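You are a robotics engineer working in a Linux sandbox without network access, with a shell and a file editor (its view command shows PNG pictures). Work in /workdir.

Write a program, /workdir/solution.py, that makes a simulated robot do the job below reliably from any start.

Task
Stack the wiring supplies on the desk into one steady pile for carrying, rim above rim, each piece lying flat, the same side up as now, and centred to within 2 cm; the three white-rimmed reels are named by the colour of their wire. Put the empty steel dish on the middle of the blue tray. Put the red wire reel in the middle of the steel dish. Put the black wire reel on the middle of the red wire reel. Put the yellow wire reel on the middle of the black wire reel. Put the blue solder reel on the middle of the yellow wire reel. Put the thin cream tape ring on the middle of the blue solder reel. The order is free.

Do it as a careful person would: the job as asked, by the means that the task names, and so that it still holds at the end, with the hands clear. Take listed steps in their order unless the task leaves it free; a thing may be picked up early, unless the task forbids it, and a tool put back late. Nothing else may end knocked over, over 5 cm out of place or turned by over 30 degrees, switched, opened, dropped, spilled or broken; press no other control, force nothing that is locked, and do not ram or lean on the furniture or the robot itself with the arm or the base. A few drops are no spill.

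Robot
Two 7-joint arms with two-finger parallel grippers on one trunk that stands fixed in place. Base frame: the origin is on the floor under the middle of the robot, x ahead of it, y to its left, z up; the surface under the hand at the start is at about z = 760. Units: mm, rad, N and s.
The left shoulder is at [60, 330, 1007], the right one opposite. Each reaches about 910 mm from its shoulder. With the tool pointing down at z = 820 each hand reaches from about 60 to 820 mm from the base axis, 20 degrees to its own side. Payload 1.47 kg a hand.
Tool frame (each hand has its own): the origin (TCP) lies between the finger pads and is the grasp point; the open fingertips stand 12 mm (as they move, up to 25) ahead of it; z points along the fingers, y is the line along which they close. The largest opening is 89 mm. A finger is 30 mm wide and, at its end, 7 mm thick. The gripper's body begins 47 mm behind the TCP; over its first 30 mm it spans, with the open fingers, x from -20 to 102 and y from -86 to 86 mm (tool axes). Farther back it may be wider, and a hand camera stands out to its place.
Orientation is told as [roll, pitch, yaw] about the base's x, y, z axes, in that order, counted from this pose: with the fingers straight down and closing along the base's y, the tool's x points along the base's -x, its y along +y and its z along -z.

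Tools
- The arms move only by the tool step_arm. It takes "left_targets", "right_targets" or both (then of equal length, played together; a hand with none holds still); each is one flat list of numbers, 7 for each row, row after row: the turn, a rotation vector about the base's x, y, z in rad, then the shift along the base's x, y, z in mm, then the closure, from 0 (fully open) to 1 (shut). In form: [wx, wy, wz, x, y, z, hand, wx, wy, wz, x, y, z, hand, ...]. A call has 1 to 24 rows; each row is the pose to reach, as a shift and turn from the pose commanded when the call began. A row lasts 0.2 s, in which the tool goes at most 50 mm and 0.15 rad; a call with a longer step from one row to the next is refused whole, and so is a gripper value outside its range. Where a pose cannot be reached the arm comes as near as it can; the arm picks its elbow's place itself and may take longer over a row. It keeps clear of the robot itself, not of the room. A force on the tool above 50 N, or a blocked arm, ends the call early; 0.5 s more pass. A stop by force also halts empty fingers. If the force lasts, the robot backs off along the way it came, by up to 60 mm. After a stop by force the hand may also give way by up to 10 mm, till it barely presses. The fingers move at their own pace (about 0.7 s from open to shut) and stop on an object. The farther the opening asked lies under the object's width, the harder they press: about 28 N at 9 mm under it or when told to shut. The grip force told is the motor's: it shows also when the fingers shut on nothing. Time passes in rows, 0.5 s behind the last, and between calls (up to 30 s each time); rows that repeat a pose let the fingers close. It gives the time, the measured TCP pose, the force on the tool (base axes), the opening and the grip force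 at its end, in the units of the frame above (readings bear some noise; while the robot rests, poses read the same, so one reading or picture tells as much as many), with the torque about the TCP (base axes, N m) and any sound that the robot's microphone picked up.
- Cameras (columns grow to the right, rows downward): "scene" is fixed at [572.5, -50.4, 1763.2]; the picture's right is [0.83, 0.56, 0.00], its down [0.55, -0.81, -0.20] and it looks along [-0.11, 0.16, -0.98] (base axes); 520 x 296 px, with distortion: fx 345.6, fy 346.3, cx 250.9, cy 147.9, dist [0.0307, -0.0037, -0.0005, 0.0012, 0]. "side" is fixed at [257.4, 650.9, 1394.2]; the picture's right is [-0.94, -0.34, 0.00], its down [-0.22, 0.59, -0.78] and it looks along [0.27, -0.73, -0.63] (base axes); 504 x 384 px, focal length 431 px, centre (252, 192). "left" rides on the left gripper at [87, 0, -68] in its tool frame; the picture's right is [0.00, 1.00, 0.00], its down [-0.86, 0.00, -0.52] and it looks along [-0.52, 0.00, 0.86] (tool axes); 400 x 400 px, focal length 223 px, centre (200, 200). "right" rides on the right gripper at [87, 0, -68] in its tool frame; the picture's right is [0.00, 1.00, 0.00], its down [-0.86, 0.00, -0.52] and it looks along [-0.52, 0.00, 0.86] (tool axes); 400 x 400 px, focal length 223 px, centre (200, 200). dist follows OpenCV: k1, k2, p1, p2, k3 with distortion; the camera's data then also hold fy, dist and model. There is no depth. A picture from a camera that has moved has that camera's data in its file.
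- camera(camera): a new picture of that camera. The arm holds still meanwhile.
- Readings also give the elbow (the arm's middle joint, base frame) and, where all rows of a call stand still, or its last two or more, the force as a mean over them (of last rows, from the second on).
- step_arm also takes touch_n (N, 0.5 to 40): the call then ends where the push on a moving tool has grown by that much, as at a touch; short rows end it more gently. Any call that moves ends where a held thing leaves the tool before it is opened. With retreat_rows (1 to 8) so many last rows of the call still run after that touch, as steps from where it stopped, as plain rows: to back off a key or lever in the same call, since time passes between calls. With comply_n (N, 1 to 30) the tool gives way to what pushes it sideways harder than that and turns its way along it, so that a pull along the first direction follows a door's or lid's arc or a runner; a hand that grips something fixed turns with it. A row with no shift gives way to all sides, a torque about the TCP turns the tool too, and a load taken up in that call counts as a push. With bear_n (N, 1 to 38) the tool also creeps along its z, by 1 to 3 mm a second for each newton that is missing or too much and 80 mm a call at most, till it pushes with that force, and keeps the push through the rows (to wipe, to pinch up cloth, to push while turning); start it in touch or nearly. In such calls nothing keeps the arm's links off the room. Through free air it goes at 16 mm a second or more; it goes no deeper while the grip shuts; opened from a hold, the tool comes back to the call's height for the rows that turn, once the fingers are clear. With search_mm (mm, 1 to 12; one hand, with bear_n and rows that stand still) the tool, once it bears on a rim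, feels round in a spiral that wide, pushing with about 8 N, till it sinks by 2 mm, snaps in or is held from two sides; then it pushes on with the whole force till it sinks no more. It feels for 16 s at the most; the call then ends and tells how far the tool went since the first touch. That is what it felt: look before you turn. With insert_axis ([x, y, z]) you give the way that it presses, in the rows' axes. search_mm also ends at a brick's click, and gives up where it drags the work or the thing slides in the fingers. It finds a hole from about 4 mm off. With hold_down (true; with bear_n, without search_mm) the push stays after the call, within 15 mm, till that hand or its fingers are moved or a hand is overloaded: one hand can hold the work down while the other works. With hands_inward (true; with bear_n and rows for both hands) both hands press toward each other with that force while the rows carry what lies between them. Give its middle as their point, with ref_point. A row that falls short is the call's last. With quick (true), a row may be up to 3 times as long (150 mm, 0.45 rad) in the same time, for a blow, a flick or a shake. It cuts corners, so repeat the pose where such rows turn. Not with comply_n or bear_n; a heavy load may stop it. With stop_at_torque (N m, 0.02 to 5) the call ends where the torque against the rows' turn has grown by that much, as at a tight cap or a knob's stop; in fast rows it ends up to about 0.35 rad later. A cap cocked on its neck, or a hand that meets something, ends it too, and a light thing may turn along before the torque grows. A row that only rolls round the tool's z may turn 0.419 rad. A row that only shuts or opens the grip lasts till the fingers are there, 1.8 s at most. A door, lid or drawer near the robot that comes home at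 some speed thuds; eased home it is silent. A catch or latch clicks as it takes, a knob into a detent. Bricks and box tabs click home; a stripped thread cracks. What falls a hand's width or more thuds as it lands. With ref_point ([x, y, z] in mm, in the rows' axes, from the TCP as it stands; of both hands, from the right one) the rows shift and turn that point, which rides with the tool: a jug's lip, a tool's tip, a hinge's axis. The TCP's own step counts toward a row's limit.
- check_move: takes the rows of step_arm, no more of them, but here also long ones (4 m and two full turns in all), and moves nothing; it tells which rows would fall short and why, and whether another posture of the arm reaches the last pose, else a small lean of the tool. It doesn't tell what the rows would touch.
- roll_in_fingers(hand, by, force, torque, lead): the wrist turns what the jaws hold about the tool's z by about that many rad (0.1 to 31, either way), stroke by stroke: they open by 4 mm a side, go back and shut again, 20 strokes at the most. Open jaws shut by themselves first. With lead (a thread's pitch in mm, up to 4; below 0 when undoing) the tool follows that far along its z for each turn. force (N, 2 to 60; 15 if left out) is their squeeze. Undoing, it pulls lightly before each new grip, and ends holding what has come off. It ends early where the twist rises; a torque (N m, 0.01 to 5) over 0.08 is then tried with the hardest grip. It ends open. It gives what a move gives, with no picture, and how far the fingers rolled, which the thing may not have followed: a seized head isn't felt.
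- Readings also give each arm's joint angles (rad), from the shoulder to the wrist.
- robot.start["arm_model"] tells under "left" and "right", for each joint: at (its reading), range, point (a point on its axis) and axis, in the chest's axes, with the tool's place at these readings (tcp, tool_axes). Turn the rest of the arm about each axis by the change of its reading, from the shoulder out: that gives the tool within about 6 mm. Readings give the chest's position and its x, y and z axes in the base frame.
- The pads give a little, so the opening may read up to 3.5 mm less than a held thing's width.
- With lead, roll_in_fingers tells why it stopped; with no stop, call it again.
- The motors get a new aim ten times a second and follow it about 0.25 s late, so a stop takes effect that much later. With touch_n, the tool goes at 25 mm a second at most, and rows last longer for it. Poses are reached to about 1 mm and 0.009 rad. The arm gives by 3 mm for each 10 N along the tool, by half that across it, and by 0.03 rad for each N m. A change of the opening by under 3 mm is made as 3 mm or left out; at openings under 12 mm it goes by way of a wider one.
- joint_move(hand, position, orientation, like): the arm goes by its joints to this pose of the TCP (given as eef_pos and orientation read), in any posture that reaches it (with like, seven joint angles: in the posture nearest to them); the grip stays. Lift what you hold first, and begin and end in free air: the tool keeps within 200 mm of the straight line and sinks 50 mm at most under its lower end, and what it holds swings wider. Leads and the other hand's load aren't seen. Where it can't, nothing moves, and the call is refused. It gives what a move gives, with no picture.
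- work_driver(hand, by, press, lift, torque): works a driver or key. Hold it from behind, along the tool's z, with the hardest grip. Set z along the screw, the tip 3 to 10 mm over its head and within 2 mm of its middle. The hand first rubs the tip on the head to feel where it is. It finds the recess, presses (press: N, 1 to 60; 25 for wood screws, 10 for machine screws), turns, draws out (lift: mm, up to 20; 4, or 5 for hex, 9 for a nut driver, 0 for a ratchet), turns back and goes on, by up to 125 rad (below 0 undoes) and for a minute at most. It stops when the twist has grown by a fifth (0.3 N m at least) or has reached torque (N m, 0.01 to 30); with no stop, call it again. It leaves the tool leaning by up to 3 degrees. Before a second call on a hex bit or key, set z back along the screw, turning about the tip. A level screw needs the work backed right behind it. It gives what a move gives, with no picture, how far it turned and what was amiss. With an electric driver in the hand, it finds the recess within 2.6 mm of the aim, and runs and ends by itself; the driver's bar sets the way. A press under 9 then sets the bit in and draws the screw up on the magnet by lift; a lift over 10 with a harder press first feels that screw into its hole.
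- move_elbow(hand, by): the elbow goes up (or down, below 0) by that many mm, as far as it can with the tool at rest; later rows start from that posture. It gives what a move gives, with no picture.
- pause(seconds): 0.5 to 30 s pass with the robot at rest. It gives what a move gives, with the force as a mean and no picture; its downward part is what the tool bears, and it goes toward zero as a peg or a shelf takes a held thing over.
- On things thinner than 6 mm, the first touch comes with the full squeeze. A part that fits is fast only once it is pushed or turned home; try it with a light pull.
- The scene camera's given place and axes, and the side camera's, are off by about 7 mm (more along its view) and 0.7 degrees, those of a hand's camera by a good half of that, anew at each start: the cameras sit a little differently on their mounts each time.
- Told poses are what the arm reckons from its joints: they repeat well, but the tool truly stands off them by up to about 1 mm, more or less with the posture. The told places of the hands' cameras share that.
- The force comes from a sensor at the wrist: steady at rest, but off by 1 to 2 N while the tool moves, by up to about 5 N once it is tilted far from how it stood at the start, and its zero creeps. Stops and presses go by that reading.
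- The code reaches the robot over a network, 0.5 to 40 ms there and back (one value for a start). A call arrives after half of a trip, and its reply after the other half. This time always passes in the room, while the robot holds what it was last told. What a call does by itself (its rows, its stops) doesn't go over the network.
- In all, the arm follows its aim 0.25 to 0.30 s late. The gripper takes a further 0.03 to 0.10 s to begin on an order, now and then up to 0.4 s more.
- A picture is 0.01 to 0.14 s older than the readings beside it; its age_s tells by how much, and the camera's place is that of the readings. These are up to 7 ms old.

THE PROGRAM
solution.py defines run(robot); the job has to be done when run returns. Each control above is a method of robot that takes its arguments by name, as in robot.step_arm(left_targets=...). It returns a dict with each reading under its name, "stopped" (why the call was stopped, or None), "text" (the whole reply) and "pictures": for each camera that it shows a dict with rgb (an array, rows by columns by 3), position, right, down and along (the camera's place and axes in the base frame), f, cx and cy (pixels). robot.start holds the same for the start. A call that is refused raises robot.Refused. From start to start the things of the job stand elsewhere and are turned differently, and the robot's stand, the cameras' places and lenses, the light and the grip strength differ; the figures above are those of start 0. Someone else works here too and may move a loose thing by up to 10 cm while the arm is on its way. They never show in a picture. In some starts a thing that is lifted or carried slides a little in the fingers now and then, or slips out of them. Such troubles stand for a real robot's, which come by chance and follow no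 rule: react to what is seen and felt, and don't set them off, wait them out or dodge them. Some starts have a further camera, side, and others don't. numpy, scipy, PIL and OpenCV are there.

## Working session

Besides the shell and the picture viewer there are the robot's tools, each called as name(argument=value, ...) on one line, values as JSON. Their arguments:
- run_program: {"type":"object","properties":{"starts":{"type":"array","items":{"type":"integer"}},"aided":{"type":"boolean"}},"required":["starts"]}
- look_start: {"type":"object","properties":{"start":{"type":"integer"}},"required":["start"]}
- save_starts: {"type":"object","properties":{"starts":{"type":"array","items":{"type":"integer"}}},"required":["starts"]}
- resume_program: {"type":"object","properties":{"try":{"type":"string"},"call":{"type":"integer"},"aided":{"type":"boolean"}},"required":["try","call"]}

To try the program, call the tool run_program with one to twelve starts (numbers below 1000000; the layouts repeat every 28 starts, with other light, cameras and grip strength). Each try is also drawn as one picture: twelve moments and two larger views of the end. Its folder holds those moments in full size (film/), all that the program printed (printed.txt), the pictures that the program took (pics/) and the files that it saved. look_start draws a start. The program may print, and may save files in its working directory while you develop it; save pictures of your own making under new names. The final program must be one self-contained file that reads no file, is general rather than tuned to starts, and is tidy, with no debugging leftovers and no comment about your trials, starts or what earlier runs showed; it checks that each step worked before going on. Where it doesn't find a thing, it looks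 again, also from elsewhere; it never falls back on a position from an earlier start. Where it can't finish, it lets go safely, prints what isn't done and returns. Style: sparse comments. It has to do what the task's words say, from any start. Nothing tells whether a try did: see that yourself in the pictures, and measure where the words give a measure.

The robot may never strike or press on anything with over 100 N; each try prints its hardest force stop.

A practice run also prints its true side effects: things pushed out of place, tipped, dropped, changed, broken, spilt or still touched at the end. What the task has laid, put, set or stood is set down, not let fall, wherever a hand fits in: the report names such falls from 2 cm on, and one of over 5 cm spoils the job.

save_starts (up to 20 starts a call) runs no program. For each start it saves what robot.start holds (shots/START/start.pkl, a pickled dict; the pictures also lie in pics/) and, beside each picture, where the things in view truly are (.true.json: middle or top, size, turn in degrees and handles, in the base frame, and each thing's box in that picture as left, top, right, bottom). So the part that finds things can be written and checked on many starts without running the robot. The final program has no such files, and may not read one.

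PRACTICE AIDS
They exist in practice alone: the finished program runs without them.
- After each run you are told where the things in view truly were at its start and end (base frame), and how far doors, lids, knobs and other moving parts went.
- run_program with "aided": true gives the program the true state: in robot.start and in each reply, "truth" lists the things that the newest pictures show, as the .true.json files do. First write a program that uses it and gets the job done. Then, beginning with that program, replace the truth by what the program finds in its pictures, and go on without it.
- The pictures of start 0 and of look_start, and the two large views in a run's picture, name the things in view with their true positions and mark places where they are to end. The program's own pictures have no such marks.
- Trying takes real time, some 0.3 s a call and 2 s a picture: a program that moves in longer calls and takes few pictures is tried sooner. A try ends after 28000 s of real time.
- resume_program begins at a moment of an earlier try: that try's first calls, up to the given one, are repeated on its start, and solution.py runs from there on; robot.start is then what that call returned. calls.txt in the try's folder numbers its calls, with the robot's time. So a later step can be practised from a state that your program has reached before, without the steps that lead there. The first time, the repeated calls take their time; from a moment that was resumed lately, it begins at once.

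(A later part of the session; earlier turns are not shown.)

View /workdir/dev/m_scene.png

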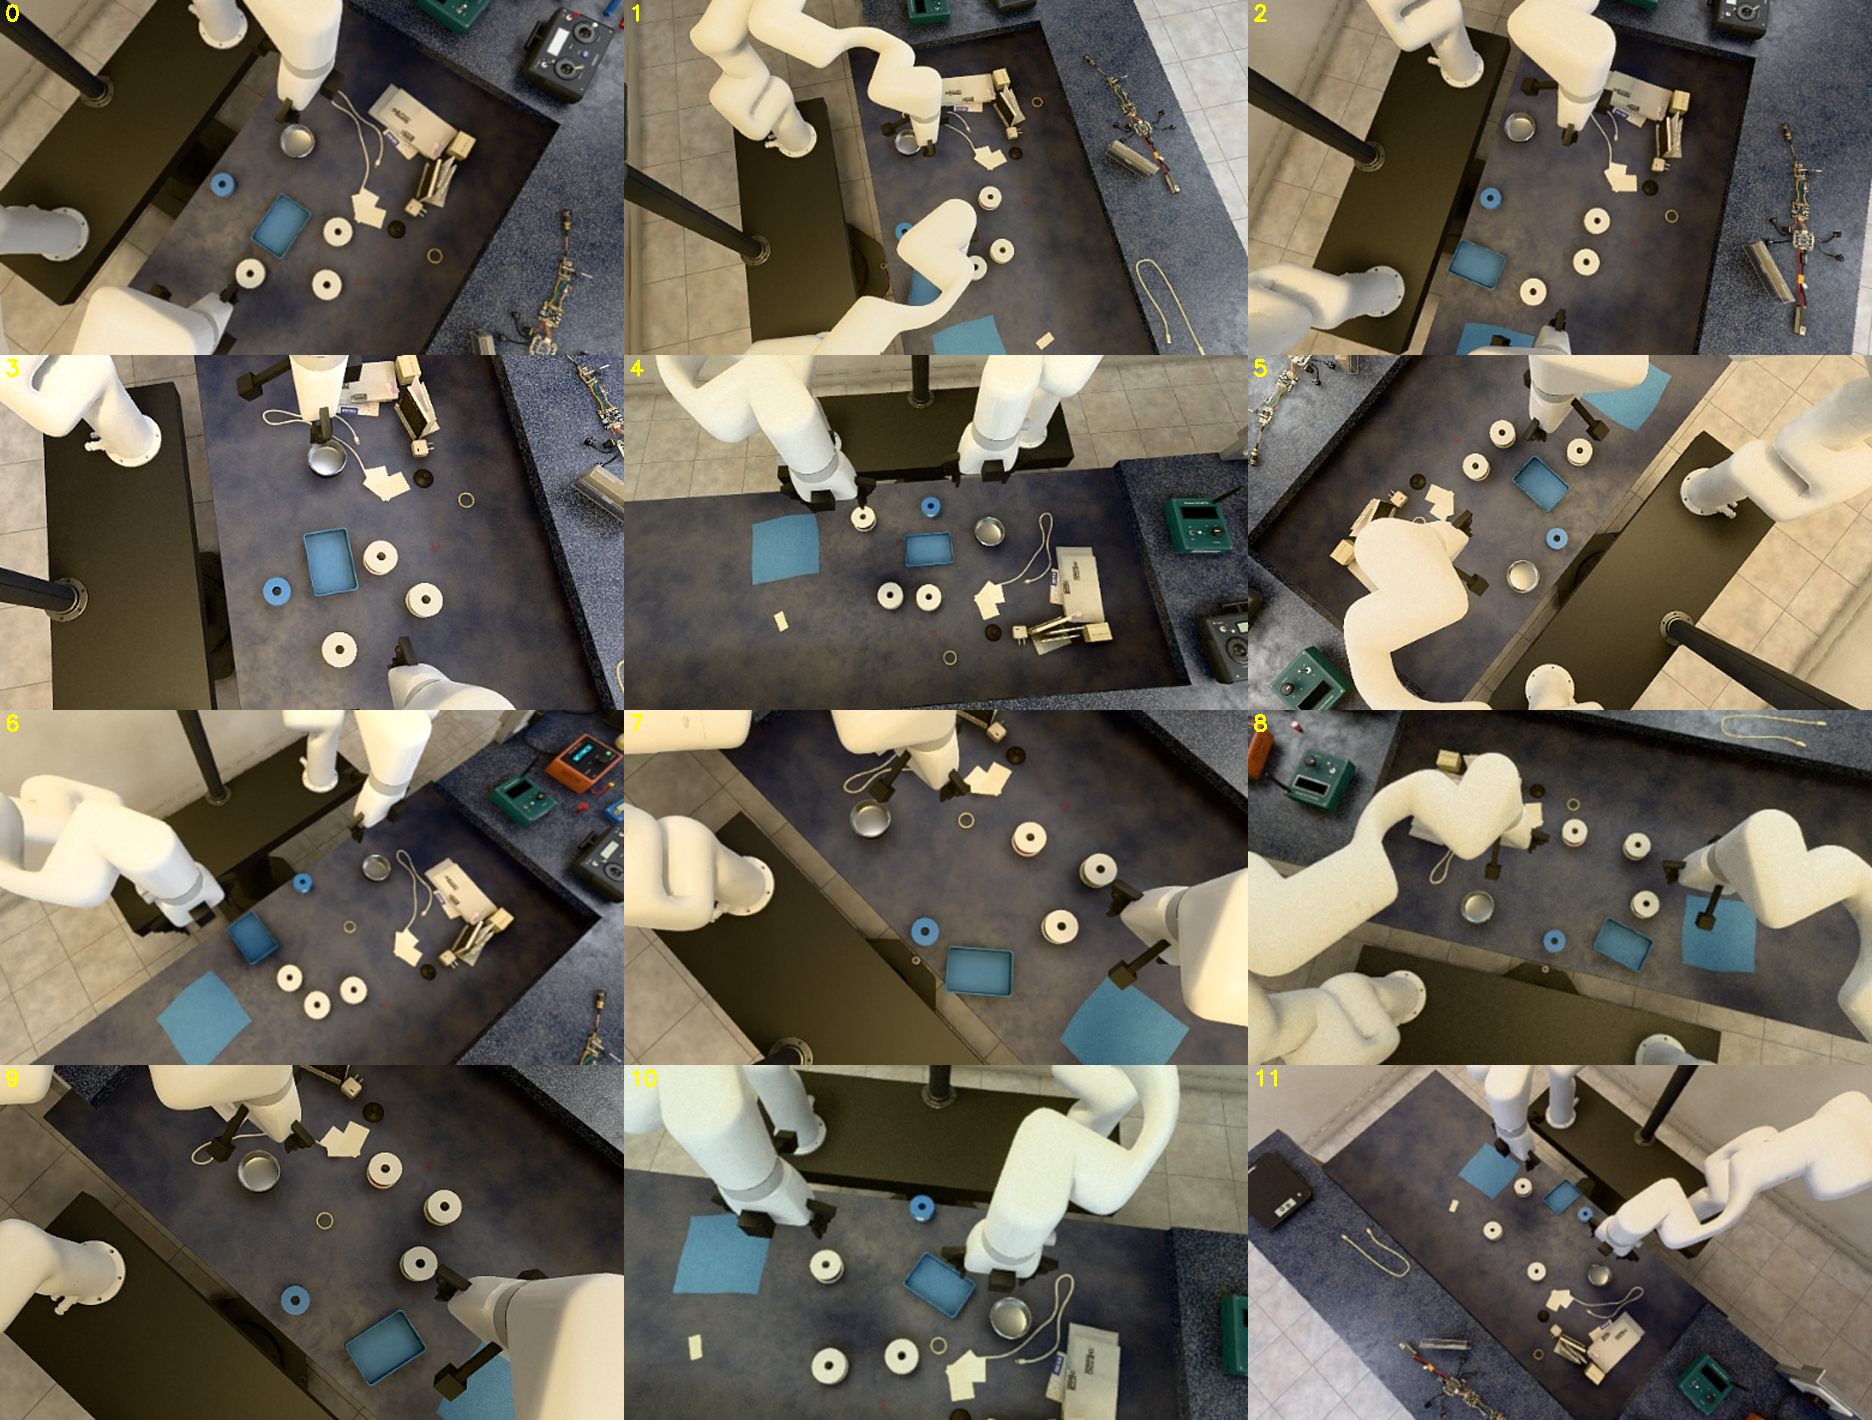

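View /workdir/dev/m_side.png

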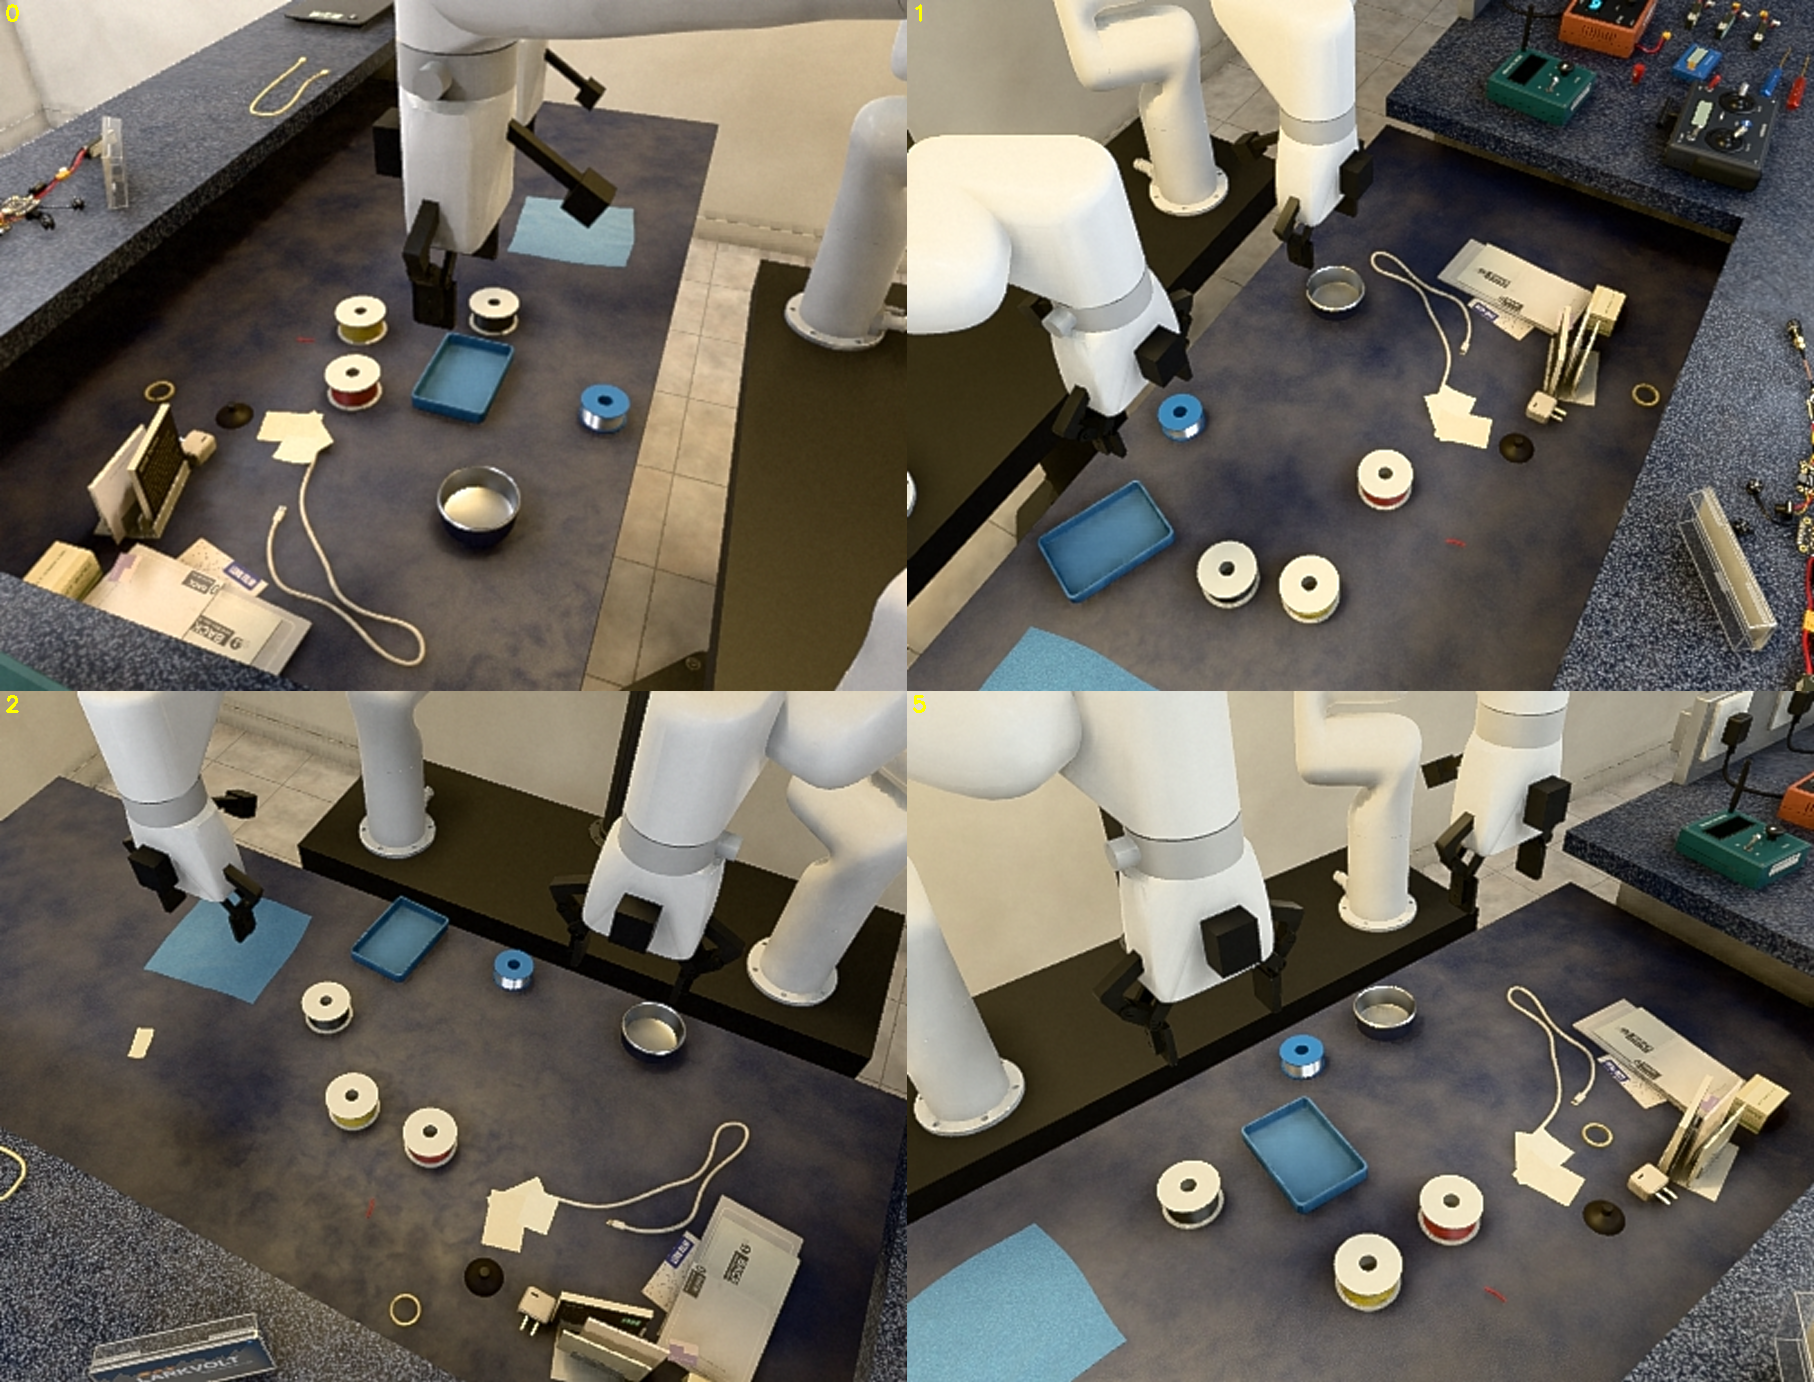

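View /workdir/dev/m_left.png

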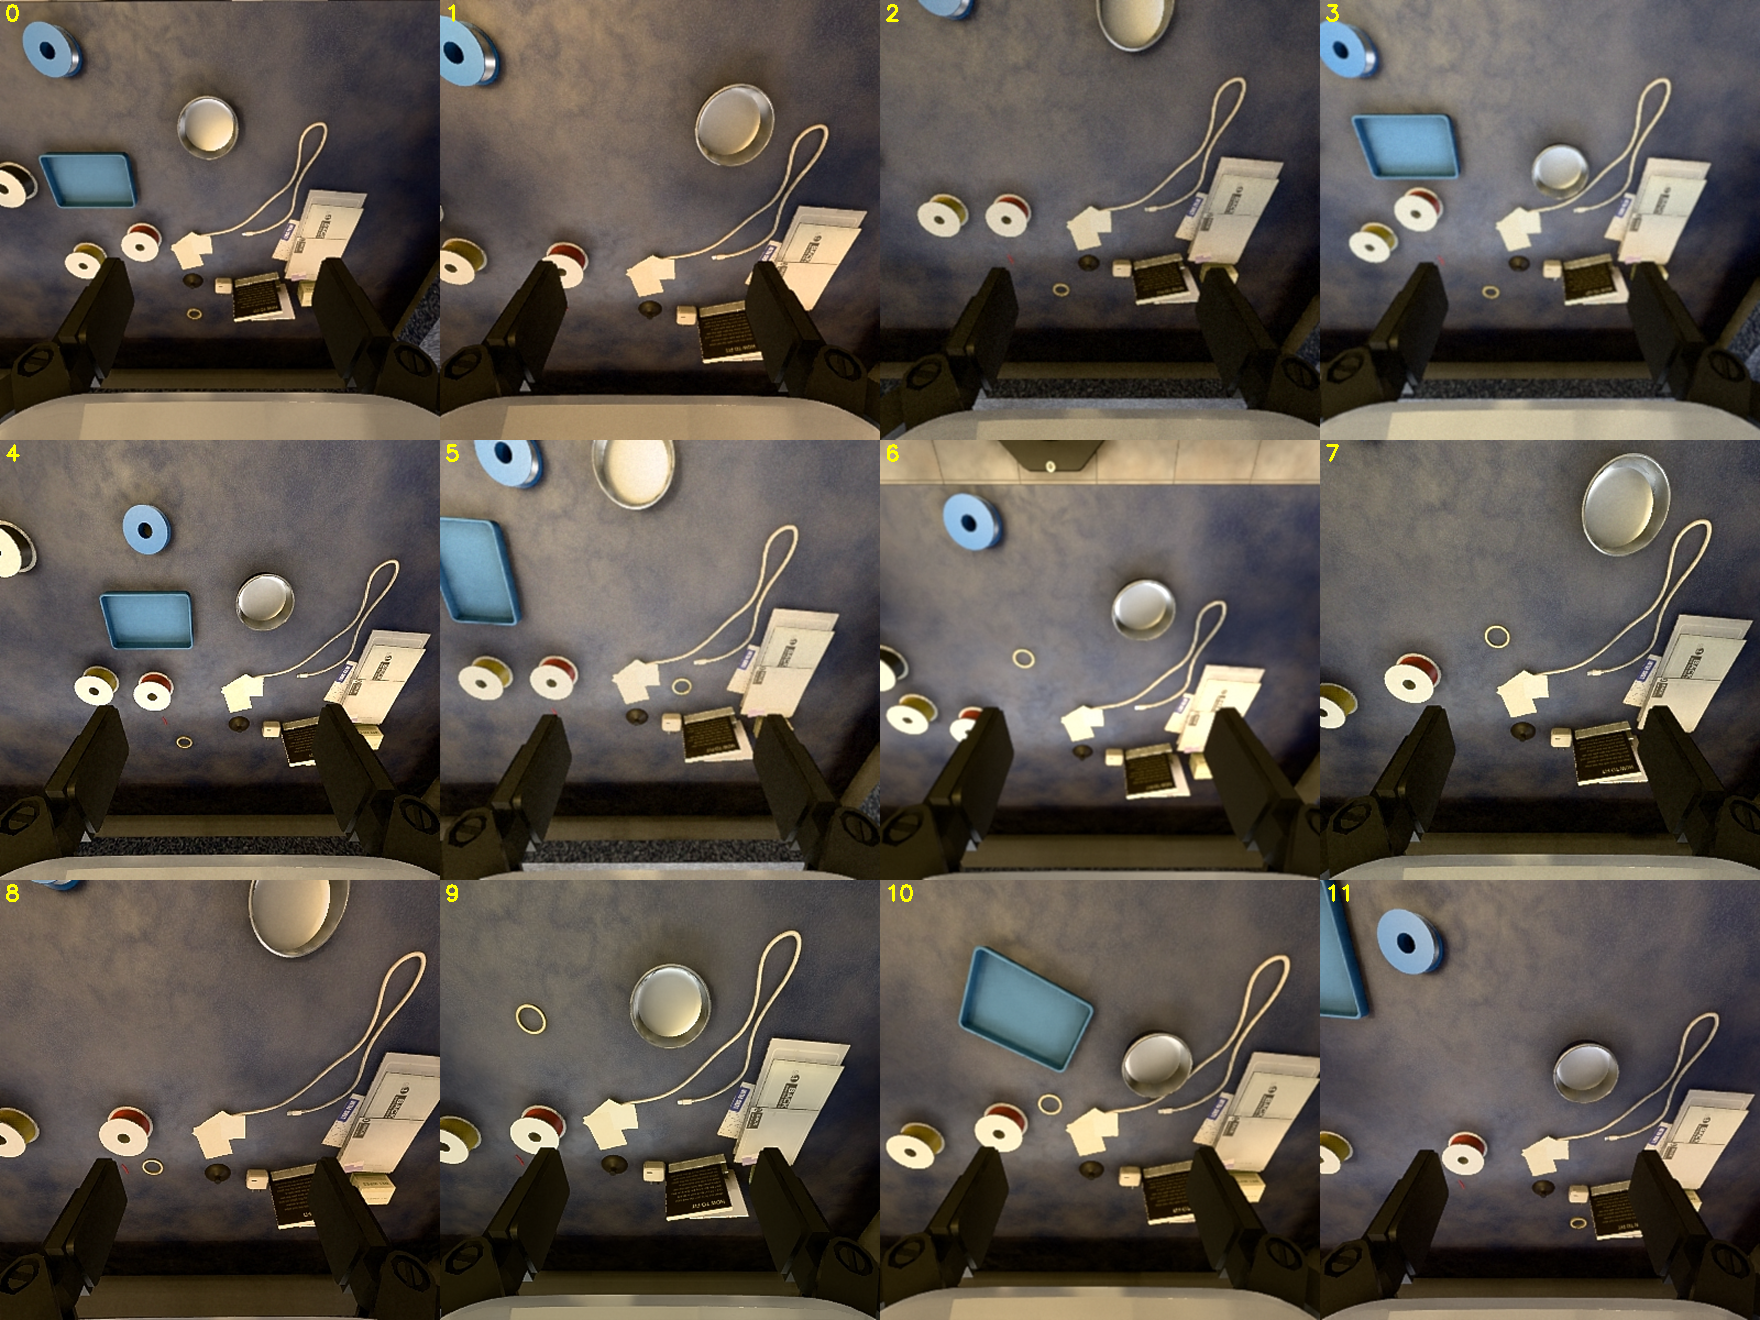

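```bash
cd /workdir; cat > dev/lib.py <<'E'
import json,pickle,glob,sys,os
import numpy as np, cv2
from scipy.spatial.transform import Rotation as Rot
def truth(s):
    T={}
    for f in sorted(glob.glob(f'/workdir/shots/{s}/pics/*.true.json'),key=lambda f:('scene' not in f,'side' not in f)):
        for t in json.load(open(f))['things']:
            T.setdefault((t['name'],tuple(t['centre'])),t)
    return list(T.values())
def start(s): return pickle.load(open(f'/workdir/shots/{s}/start.pkl','rb'))
def project(p,P):
    d=np.asarray(P,float)-p['position']
    z=d@p['along']; x=d@p['right']/z; y=d@p['down']/z
    if 'dist' in p:
        k1,k2,p1,p2,k3=p['dist']; r=x*x+y*y; g=1+k1*r+k2*r*r+k3*r**3
        x,y=x*g+2*p1*x*y+p2*(r+2*x*x), y*g+p1*(r+2*y*y)+2*p2*x*y
    return np.stack([p['f']*x+p['cx'],p.get('fy',p['f'])*y+p['cy']],-1)
def ray(p,u,v):
    return p['along']+(u-p['cx'])/p['f']*p['right']+(v-p['cy'])/p.get('fy',p['f'])*p['down']
def rect(p,z,x0,x1,y0,y1,res):
    X,Y=np.meshgrid(np.arange(x1,x0,-res),np.arange(y1,y0,-res),indexing='ij')
    uv=project(p,np.stack([X,Y,X*0+z],-1)).astype(np.float32)
    return cv2.remap(p['rgb'],uv[...,0]-.5,uv[...,1]-.5,cv2.INTER_CUBIC)
E
cat > dev/s2.py <<'E'
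from lib import *
for s in range(28):
    T=truth(s); g=lambda n:[t for t in T if t['name']==n]
    c=lambda t:'%d,%d'%tuple(t['centre'][:2])
    pk=g('lens protector pack')
    tp=g('tape roll')[0]
    print(s,'dish',c(g('steel dish')[0]),'tray',c(g('parts tray')[0]),int(g('parts tray')[0]['yaw']),'reels',*[c(t) for t in g('wire reel')],'sold',c(g('solder reel')[0]),'tape',c(tp),'pack',c(pk[0]) if pk else None,'reachL %d'%np.hypot(tp['centre'][0]-60,tp['centre'][1]-330))
seen=set()
for s in (0,1,5,8,24,31):
    for t in truth(s):
        if t['name'] not in seen and 'size' in t:
            seen.add(t['name']); print(s,t['name'],t['centre'],t['size'],t['yaw'],t['tilt'],t['foot_top_z'])
E
cd dev; python3 s2.py
```

```text
0 dish 408,169 tray 490,-20 90 reels 608,42 494,-149 652,-72 sold 319,-18 tape 827,124 pack 718,254 reachL 794
1 dish 403,223 tray 363,-223 67 reels 604,-1 510,-190 597,-160 sold 337,-48 tape 837,282 pack 718,254 reachL 778
2 dish 286,186 tray 287,-195 175 reels 554,-3 445,-219 554,-112 sold 268,-23 tape 743,67 pack 668,254 reachL 731
3 dish 473,198 tray 440,-20 90 reels 540,-30 424,-192 607,-128 sold 324,-62 tape 748,63 pack 668,254 reachL 737
4 dish 407,152 tray 440,-20 90 reels 573,-31 336,-196 560,-130 sold 315,-3 tape 723,10 pack 668,254 reachL 736
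5 dish 296,144 tray 410,-72 -4 reels 570,0 384,-199 571,-111 sold 289,14 tape 598,208 pack 668,254 reachL 551
6 dish 460,220 tray 401,-198 -1 reels 683,-69 556,-182 653,-167 sold 358,17 tape 546,42 pack 768,254 reachL 564
7 dish 345,237 tray 284,-139 131 reels 549,-23 460,-190 600,-167 sold 262,-9 tape 490,99 pack 668,254 reachL 488
8 dish 317,195 tray 311,-182 -104 reels 570,0 423,-217 571,-168 sold 279,-13 tape 654,21 pack 668,254 reachL 669
9 dish 422,212 tray 330,-190 163 reels 588,31 491,-137 606,-102 sold 283,-6 tape 438,54 pack 668,254 reachL 468
10 dish 469,208 tray 414,57 -117 reels 570,0 405,-185 605,-137 sold 243,-1 tape 538,70 pack 668,254 reachL 544
11 dish 474,229 tray 339,-75 175 reels 620,50 414,-213 618,-177 sold 333,39 tape 828,251 pack 718,304 reachL 772
12 dish 351,247 tray 432,-21 101 reels 571,20 460,-140 634,-99 sold 327,44 tape 594,244 pack 668,304 reachL 540
13 dish 321,32 tray 440,-70 90 reels 538,-61 463,-196 637,-173 sold 341,-61 tape 498,67 pack 668,204 reachL 510
14 dish 448,176 tray 324,-233 12 reels 606,-31 466,-262 687,-218 sold 343,-66 tape 492,31 pack 718,204 reachL 525
15 dish 448,225 tray 329,-157 -55 reels 551,-33 471,-157 560,-130 sold 301,-6 tape 782,87 pack 668,254 reachL 761
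16 dish 308,209 tray 490,-70 90 reels 607,-77 451,-245 658,-228 sold 344,-179 tape 632,143 pack 718,204 reachL 601
17 dish 380,139 tray 440,-20 90 reels 552,39 390,-160 595,-115 sold 341,29 tape 588,213 pack 668,254 reachL 540
18 dish 474,218 tray 492,-74 80 reels 605,-35 423,-203 610,-130 sold 364,-68 tape 836,6 pack 718,254 reachL 840
19 dish 398,252 tray 430,3 -167 reels 563,-23 425,-244 589,-160 sold 323,-112 tape 754,24 pack 668,254 reachL 758
20 dish 357,258 tray 490,30 90 reels 603,91 510,-116 658,-85 sold 355,-15 tape 648,253 pack 718,304 reachL 593
21 dish 288,220 tray 293,-247 -59 reels 554,-111 443,-289 588,-233 sold 258,-104 tape 674,-51 pack 668,154 reachL 722
22 dish 388,195 tray 429,-42 106 reels 547,43 419,-180 628,-101 sold 286,-15 tape 458,104 pack 668,254 reachL 457
23 dish 386,153 tray 293,-177 -99 reels 561,27 412,-180 595,-114 sold 260,-5 tape 759,35 pack 668,254 reachL 758
24 dish 299,219 tray 435,35 13 reels 592,30 445,-196 637,-75 sold 310,-49 tape 426,157 pack 668,304 reachL 404
25 dish 534,134 tray 490,-70 90 reels 614,-15 424,-220 647,-154 sold 392,-111 tape 844,192 pack None reachL 796
26 dish 417,136 tray 440,-20 90 reels 560,-6 393,-185 598,-138 sold 318,-38 tape 727,103 pack 668,254 reachL 704
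27 dish 279,173 tray 440,-70 90 reels 570,-50 455,-203 637,-165 sold 337,-78 tape 448,28 pack 668,204 reachL 491
0 steel dish [408.0, 169.0, 776.0] [82.0, 80.0, 32.0] -32.0 0 [760.0, 792.0]
0 parts tray [490.0, -20.0, 770.0] [130.0, 90.0, 20.0] 90.0 0 [760.0, 780.0]
0 wire reel [608.0, 42.0, 776.0] [64.0, 64.0, 32.0] 145.0 0 [760.0, 792.0]
0 solder reel [319.0, -18.0, 773.0] [54.0, 54.0, 26.0] -108.0 0 [760.0, 786.0]
0 tape roll [827.0, 124.0, 762.0] [33.0, 33.0, 5.0] 13.0 0 [760.0, 765.0]
0 charging lead plug [598.0, 236.0, 763.0] [20.0, 8.0, 5.0] -82.0 0 [760.0, 765.0]
0 lens film card [621.0, 330.0, 761.0] [62.0, 92.0, 2.0] 75.0 0 [760.0, 762.0]
0 lens protector pack [718.0, 254.0, 807.0] [88.0, 7.0, 89.0] 105.0 0 [763.0, 852.0]
1 suction cup [722.0, 127.0, 770.0] [44.0, 43.0, 20.0] 90.0 0 [760.0, 780.0]
1 screen protector sleeve [606.0, 375.0, 763.0] [98.0, 186.0, 3.0] 85.0 1 [760.0, 765.0]
5 camera glass sleeve [683.0, 283.0, 804.0] [80.0, 3.0, 83.0] 94.0 0 [763.0, 846.0]
8 phone charger [684.0, 192.0, 770.0] [34.0, 45.0, 20.0] 88.0 0 [760.0, 780.0]
24 data lead plug [838.0, -413.0, 943.0] [20.0, 8.0, 5.0] -100.0 0 [940.0, 945.0]
31 watch glass sleeve [700.0, 270.0, 796.0] [88.0, 3.0, 66.0] 94.0 0 [763.0, 829.0]
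```

look_start(start=1)

```text
clock: 0.0
left_eef_pos: [440.1, 143.1, 988.2]
left_orientation: [0.0, 0.0, 0.0]
left_contact_force: [0.0, 0.0, 0.0]
left_torque: [0.0, 0.0, 0.0]
left_width: 88.9
left_grip_force: 0.0
left_joint angles: [0.695, -0.171, -0.223, 2.159, -0.04, 1.148, -2.651]
left_elbow: [68.1, 337.9, 1304.1]
right_eef_pos: [433.1, -162.6, 1022.5]
right_orientation: [0.0, 0.0, 0.0]
right_contact_force: [0.0, 0.0, 0.0]
right_torque: [0.0, 0.0, 0.0]
right_width: 88.9
right_grip_force: 0.2
right_joint angles: [1.447, -0.393, -0.881, 2.114, -0.311, 1.299, -2.45]
right_elbow: [90.0, -416.1, 1289.9]
chest position: [-0.1, 0.2, 1006.8]
chest axes: [[1.0, 0.0004, 0.0], [-0.0004, 1.0, 0.0], [0.0, 0.0, 1.0]]
pictures: runs/003_start1/pics/000_scene.png, runs/003_start1/pics/000_right.png, runs/003_start1/pics/000_left.png, runs/003_start1/pics/000_side.png
```

```bash
cd /workdir/dev; cat > kin.py <<'E'
from lib import *
R0=np.diag([-1.,1,-1])
def rv(v): return Rot.from_rotvec(v).as_matrix()
class Arm:
    def __init__(s,st,h):
        m=st['arm_model'][h]; o=np.array(st['chest position']); A=np.array(st['chest axes']).T
        s.q0=np.array(m['at']); s.rng=np.array(m['range']); s.pt=np.array(m['point'])@A.T+o; s.ax=np.array(m['axis'])@A.T
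        s.ax/=np.linalg.norm(s.ax,axis=1)[:,None]
        s.p=A@m['tcp']+o; s.R=A@np.array(m['tool_axes']).T
    def fk(s,q):
        R=np.eye(3); t=np.zeros(3); P=[];Ax=[]
        for i in range(7):
            P.append(R@s.pt[i]+t); Ax.append(R@s.ax[i])
            r=rv(s.ax[i]*(q[i]-s.q0[i])); t=t+R@(s.pt[i]-r@s.pt[i]); R=R@r
        return R@s.p+t,R@s.R,np.array(P),np.array(Ax)
    def ik(s,p,R,q,n=100):
        q=np.array(q,float)
        for _ in range(n):
            p1,R1,P,A=s.fk(q)
            e=np.r_[(p-p1)/300,Rot.from_matrix(R@R1.T).as_rotvec()]
            if np.linalg.norm(e)<1e-4: break
            J=np.r_[np.cross(A,p1-P).T/300,A.T]
            dq=J.T@np.linalg.solve(J@J.T+1e-3*np.eye(6),e)
            dq*=min(1,.3/np.abs(dq).max())
            q=np.clip(q+dq,s.rng[:,0]+.03,s.rng[:,1]-.03)
        return q,np.linalg.norm(e)*300
if __name__=='__main__':
    st=start(0)
    for h in('left','right'):
        a=Arm(st,h); p,R,P,A=a.fk(a.q0)
        print(h,np.linalg.norm(P[3]-P[1]),np.linalg.norm(P[5]-P[3]),P[5]-p)
        p,R,P,A=a.fk(np.zeros(7)); print(p.round(),P.round(),A.round(2))
    a=Arm(st,'left')
    for tilt in (0,10,15,20,25,30,35,40,45):
        r=650
        q=a.q0
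        while True:
            q,e=a.ik(np.array([60+r,330,785.]),rv([0,-np.radians(tilt),0])@R0,q)
            if e>1: break
            r+=3
        print(tilt,r,q.round(2))
E
python3 kin.py
cat > r1.py <<'E'
from lib import *
ims=[]
for s in (1,2,11,25):
    st=start(s)
    im=rect(st['pictures']['scene'],940,600,1100,-300,700,1.5)
    for x in range(600,1100,50): 
        cv2.line(im,(0,int((1100-x)/1.5)),(20,int((1100-x)/1.5)),(255,255,0)); cv2.putText(im,str(x),(22,int((1100-x)/1.5)+4),0,.4,(255,255,0))
    for y in range(-300,700,100): cv2.putText(im,'|%d'%y,(int((700-y)/1.5)-2,325),0,.4,(255,255,0))
    ims.append(im)
cv2.imwrite('o.png',np.vstack([np.hstack(ims[:2]),np.hstack(ims[2:])])[:,:,::-1])
E
python3 r1.py
```

```text
left 297.68555608532705 351.2181084811864 [-68.41312  32.77264 246.8    ]
[ -41.  330. 1889.] [[  60.  330. 1007.]
 [  60.  330. 1007.]
 [  60.  330. 1300.]
 [ 112.  330. 1300.]
 [  35.  330. 1643.]
 [  35.  330. 1643.]
 [ -41.  330. 1740.]] [[ 0.  0. -1.]
 [-0.  1.  0.]
 [-0. -0. -1.]
 [-0.  1.  0.]
 [-0.  0. -1.]
 [-0.  1.  0.]
 [-0.  0. -1.]]
right 297.66298149578756 351.14456944388695 [-71.48948 -26.3286  246.8    ]
[ -41. -330. 1889.] [[  60. -330. 1007.]
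 [  60. -330. 1007.]
 [  60. -330. 1300.]
 [ 113. -330. 1300.]
 [  35. -330. 1642.]
 [  35. -330. 1642.]
 [ -41. -330. 1740.]] [[ 0.  0.  1.]
 [-0.  1.  0.]
 [-0. -0.  1.]
 [-0.  1.  0.]
 [-0. -0.  1.]
 [-0.  1.  0.]
 [ 0. -0.  1.]]
0 725 [-0.07  1.37  0.39  0.4  -0.38  1.4  -3.02]
10 767 [-0.07  1.39  0.37  0.4  -0.39  1.2  -3.02]
15 785 [-0.11  1.38  0.47  0.47 -0.51  1.08 -3.02]
20 806 [-0.05  1.42  0.24  0.4  -0.27  0.98 -3.02]
25 821 [-0.08  1.45  0.41  0.4  -0.46  0.88 -3.02]
30 836 [-0.08  1.48  0.39  0.4  -0.45  0.77 -3.02]
35 851 [-0.04  1.49  0.18  0.4  -0.23  0.64 -3.02]
40 860 [-0.07  1.53  0.31  0.4  -0.41  0.54 -3.02]
45 869 [-0.05  1.55  0.23  0.4  -0.32  0.41 -3.02]
```

View /workdir/dev/o.png

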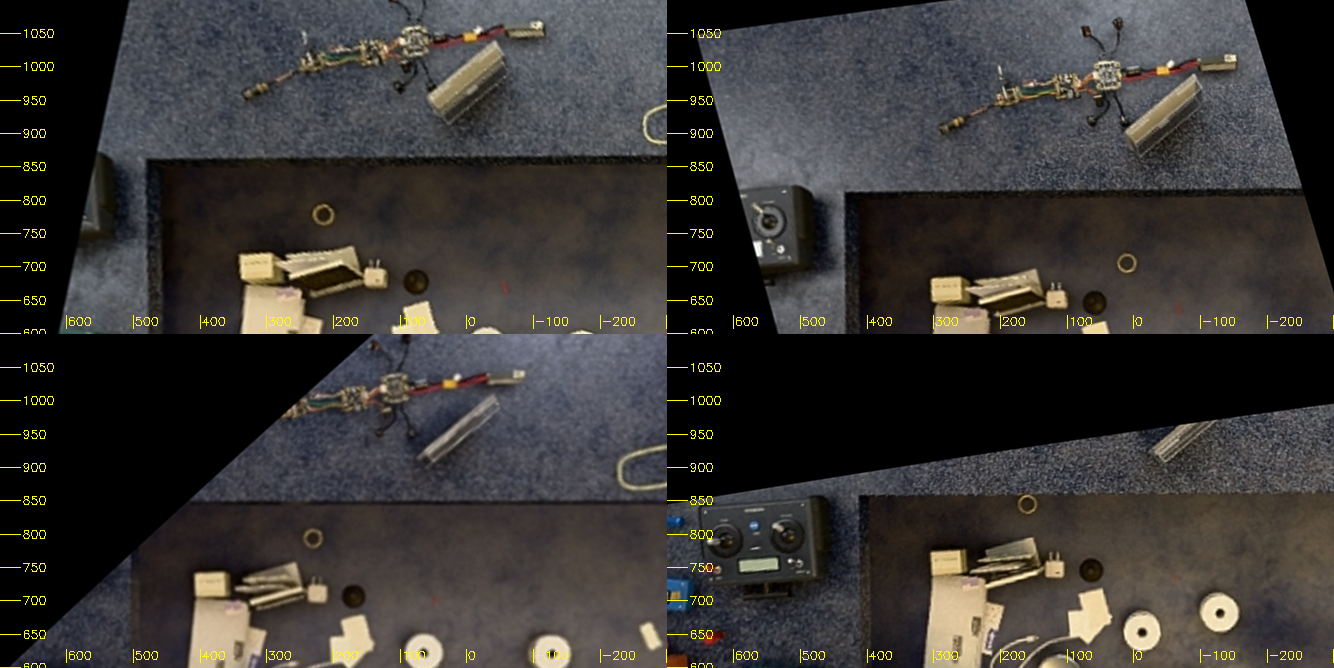

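```bash
cd /workdir; cat > dev/base.py <<'E'
import numpy as np, pickle, time
from scipy.spatial.transform import Rotation as Rot
R0=np.diag([-1.,1,-1])
def rv(v): return Rot.from_rotvec(v).as_matrix()
def ori(yaw=0,pitch=0): return rv([0,0,np.radians(yaw)])@rv([0,np.radians(pitch),0])@R0
class B:
    def __init__(s,robot):
        s.r=robot; s.s=dict(robot.start); s.g={'left':0.,'right':0.}; s.log=[]
    def up(s,x):
        s.s.update(x); s.last=x; return x
    def pose(s,h):
        return np.array(s.s[h+'_eef_pos']),Rot.from_euler('xyz',s.s[h+'_orientation']).as_matrix()@R0
    def move(s,h,p=None,R=None,g=None,step=40,hold=1,**k):
        p0,r0=s.pose(h)
        p=p0 if p is None else np.array(p,float); R=r0 if R is None else R
        if g is not None: s.g[h]=g
        while True:
            p0,r0=s.pose(h)
            w=Rot.from_matrix(R@r0.T).as_rotvec(); d=p-p0
            n=int(max(1,np.ceil(np.linalg.norm(d)/step),np.ceil(np.linalg.norm(w)/.14)))
            rows=[[*(w*min(i,n)/n),*(d*min(i,n)/n),s.g[h]] for i in range(1,n+1+hold)]
            x=s.up(s.r.step_arm(**{h+'_targets':[float(v) for r in rows[:24] for v in r]},**k))
            if x['stopped'] or len(rows)<=24: break
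        p1,r1=s.pose(h)
        print(h,'t',x['clock'],'at',p1,'err',(p1-p).round(1),np.round(Rot.from_matrix(r1@R.T).as_rotvec(),3),'w',x[h+'_width'],x[h+'_grip_force'],'F',x[h+'_contact_force'],x['stopped'],list(x.get('pictures',{})))
        return x
    def pic(s,c,tag=''):
        x=s.up(s.r.camera(camera=c)); s.log.append((tag,c,x)); return x['pictures'][c]
    def save(s): pickle.dump(s.log,open('log.pkl','wb'))
E
cat dev/base.py > solution.py; cat >> solution.py <<'E'
def run(robot):
    b=B(robot)
    print([a for a in dir(robot) if a[0]!='_'])
    x=b.move('left',[430,330,1050]); print(x['text']); print(x.keys())
    # close-ups
    for n,(px,py) in dict(reel=(510,-190),tray=(363,-223),solder=(337,-48)).items():
        b.move('right',[px-20,py,880]); b.pic('right',n)
        b.move('right',[px-50,py,830]); b.pic('right',n)
    b.move('right',[420,-100,1050])
    b.move('left',[383,223,880]); b.pic('left','dish')
    b.move('left',[353,223,830]); b.pic('left','dish')
    b.move('left',[400,330,1050])
    # look at the right hand
    b.move('left',[420,160,1140],ori(-90,-59))
    for yaw in (0,45,90):
        b.move('right',[420,-100,1030],ori(yaw)); b.pic('left','hand%d'%yaw)
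    b.move('right',g=0.5,hold=4);b.pic('left','hand90c')
    b.move('right',[420,-100,930],ori(90)); b.pic('left','hand90low')
    b.move('right',[420,-100,930],ori(0)); b.pic('left','hand0low')
    x=robot.check_move(left_targets=[0,0,0,800,0,0,0]); print(x)
    b.move('right',[420,-60,830],ori(0),g=0)
    for g in (0,.1,.28,.4,.63,.8,1):
        b.move('right',[440,-40,795],g=g,hold=5)
        x=b.move('right',[440,-40,765],step=2,touch_n=3)
        print(x['text'] if g==0 else '')
    b.save()
E
```

```text
(no output)
```

run_program(starts=[1], aided=true)

```text
start 1: the program ran to its end; ended at 66 s after 48 calls; force stops 0; side effects: none; picture: runs/004_start1/film.png
truly, at the start (base frame, mm): steel dish middle [403.0, 223.0, 776.0], turned 172.0 degrees; parts tray middle [363.0, -223.0, 770.0], turned 67.0 degrees; wire reel middle [604.0, -1.0, 776.0], turned -167.0 degrees; wire reel middle [510.0, -190.0, 776.0], turned 90.0 degrees; wire reel middle [597.0, -160.0, 776.0], turned -91.0 degrees; solder reel middle [337.0, -48.0, 773.0], turned -1.0 degrees; tape roll middle [837.0, 282.0, 762.0], turned -17.0 degrees; charging lead middle [517.0, 281.0, 762.0]; charging lead plug middle [598.0, 236.0, 763.0], turned -82.0 degrees; screen wipe middle [625.0, 150.0, 763.0], its own corners [[649.0, 134.0, 762.0], [646.0, 169.0, 762.0], [601.0, 166.0, 767.0], [605.0, 131.0, 771.0]], 100% lying open; screen wipe middle [628.0, 129.0, 762.0], its own corners [[668.0, 123.0, 760.0], [620.0, 168.0, 761.0], [590.0, 134.0, 771.0], [636.0, 89.0, 762.0]], 100% lying open; screen wipe middle [651.0, 121.0, 761.0], its own corners [[689.0, 108.0, 761.0], [678.0, 151.0, 760.0], [614.0, 134.0, 765.0], [625.0, 91.0, 763.0]], 100% lying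 open; lens film card middle [621.0, 330.0, 761.0], turned 75.0 degrees; lens protector pack middle [718.0, 254.0, 807.0], turned 105.0 degrees; suction cup middle [722.0, 127.0, 770.0], turned 90.0 degrees; screen protector sleeve middle [606.0, 375.0, 763.0], turned 85.0 degrees
truly, at the end (base frame, mm): steel dish middle [403.0, 223.0, 776.0], turned 172.0 degrees; parts tray middle [363.0, -223.0, 770.0], turned 67.0 degrees; wire reel middle [604.0, -1.0, 776.0], turned -167.0 degrees; wire reel middle [510.0, -190.0, 776.0], turned 90.0 degrees; wire reel middle [597.0, -160.0, 776.0], turned -91.0 degrees; solder reel middle [337.0, -48.0, 773.0], turned -1.0 degrees; tape roll middle [837.0, 282.0, 762.0], turned -17.0 degrees; charging lead plug middle [606.0, 135.0, 763.0], turned -80.0 degrees; screen wipe middle [628.0, 129.0, 762.0], its own corners [[668.0, 123.0, 760.0], [620.0, 168.0, 761.0], [590.0, 134.0, 771.0], [636.0, 89.0, 762.0]], 100% lying open; screen wipe middle [625.0, 150.0, 763.0], its own corners [[649.0, 134.0, 762.0], [646.0, 169.0, 762.0], [601.0, 166.0, 767.0], [605.0, 131.0, 771.0]], 100% lying open; screen wipe middle [651.0, 121.0, 761.0], its own corners [[689.0, 108.0, 761.0], [678.0, 151.0, 760.0], [614.0, 134.0, 765.0], [625.0, 91.0, 763.0]], 100% lying open; suction cup middle [722.0, 127.0, 770.0], turned 90.0 degrees; charging lead middle [517.0, 281.0, 762.0]; phone charger middle [734.0, 192.0, 770.0], turned 88.0 degrees; microfibre cloth middle [447.0, -418.0, 761.0], its own corners [[548.0, -498.0, 761.0], [529.0, -322.0, 761.0], [352.0, -340.0, 761.0], [371.0, -516.0, 761.0]], 100% lying open; lens protector pack middle [718.0, 254.0, 807.0], turned 105.0 degrees
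truly, parts that move: channel dial turns from 0 (shut) to 180 (open) degrees: 0 at the start, 0 to 0 on the way, 0 at the end
t press of base, trunk or arm so far: 40 N
stops so far: 1
stopped in row 14 (right hand): the force on the tool changed by as much as was asked; the commanded pose now lies on the row's line, as far along as the tool got
right t 43.7 at [440.1 -40.4 795.1] err [ 0.1 -0.4  0.1] [ 0.002 -0.002  0.   ] w 80.0 0.1 F [0.0, 0.0, -0.1] None []
right t 46.8 at [440.1 -39.9 775.6] err [ 0.1  0.1 10.6] [-0.002  0.    -0.   ] w 80.0 0.4 F [-0.3, 0.2, 0.8] stopped in row 13 (right hand): the force on the tool changed by as much as was asked; the commanded pose now lies on the row's line, as far along as the tool got []

right t 48.6 at [440.1 -40.3 794.7] err [ 0.1 -0.3 -0.3] [0. 0. 0.] w 64.0 0.1 F [-0.1, -0.1, 0.0] None []
right t 51.1 at [439.9 -39.3 780.2] err [-0.1  0.7 15.2] [0. 0. 0.] w 64.4 0.3 F [-0.4, 0.1, 0.8] stopped in row 10 (right hand): the force on the tool changed by as much as was asked; the commanded pose now lies on the row's line, as far along as the tool got []

right t 52.9 at [439.7 -40.5 794.8] err [-0.3 -0.5 -0.2] [0. 0. 0.] w 53.0 0.1 F [0.1, 0.0, 0.0] None []
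right t 55.1 at [440.  -40.3 782.2] err [ 0.  -0.3 17.2] [0. 0. 0.] w 53.0 0.1 F [-0.2, -0.1, 0.6] stopped in row 8 (right hand): the force on the tool changed by as much as was asked; the commanded pose now lies on the row's line, as far along as the tool got []

right t 56.9 at [439.8 -39.7 795.3] err [-0.2  0.3  0.3] [ 0.005 -0.002  0.   ] w 32.8 0.1 F [0.1, 0.0, 0.1] None []
right t 58.9 at [440.  -39.8 784.9] err [ 0.   0.2 19.9] [0.    0.002 0.   ] w 32.8 0.4 F [-0.2, 0.2, 0.5] stopped in row 8 (right hand): the force on the tool changed by as much as was asked; the commanded pose now lies on the row's line, as far along as the tool got []

right t 60.7 at [439.6 -40.2 795. ] err [-0.4 -0.2  0. ] [0. 0. 0.] w 17.9 0.1 F [0.0, 0.1, -0.1] None []
right t 62.6 at [439.9 -39.9 785.4] err [-0.1  0.1 20.4] [0. 0. 0.] w 17.9 0.1 F [0.0, 0.2, 0.5] stopped in row 7 (right hand): the force on the tool changed by as much as was asked; the commanded pose now lies on the row's line, as far along as the tool got []

right t 64.4 at [439.6 -39.9 794.4] err [-0.4  0.1 -0.6] [0. 0. 0.] w 0.0 22.7 F [0.1, 0.1, -0.1] None []
right t 66.4 at [439.7 -40.4 784.4] err [-0.3 -0.4 19.4] [-0.001  0.    -0.   ] w 0.0 23.0 F [-0.2, 0.0, 0.8] stopped in row 7 (right hand): the force on the tool changed by as much as was asked; the commanded pose now lies on the row's line, as far along as the tool got []
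```

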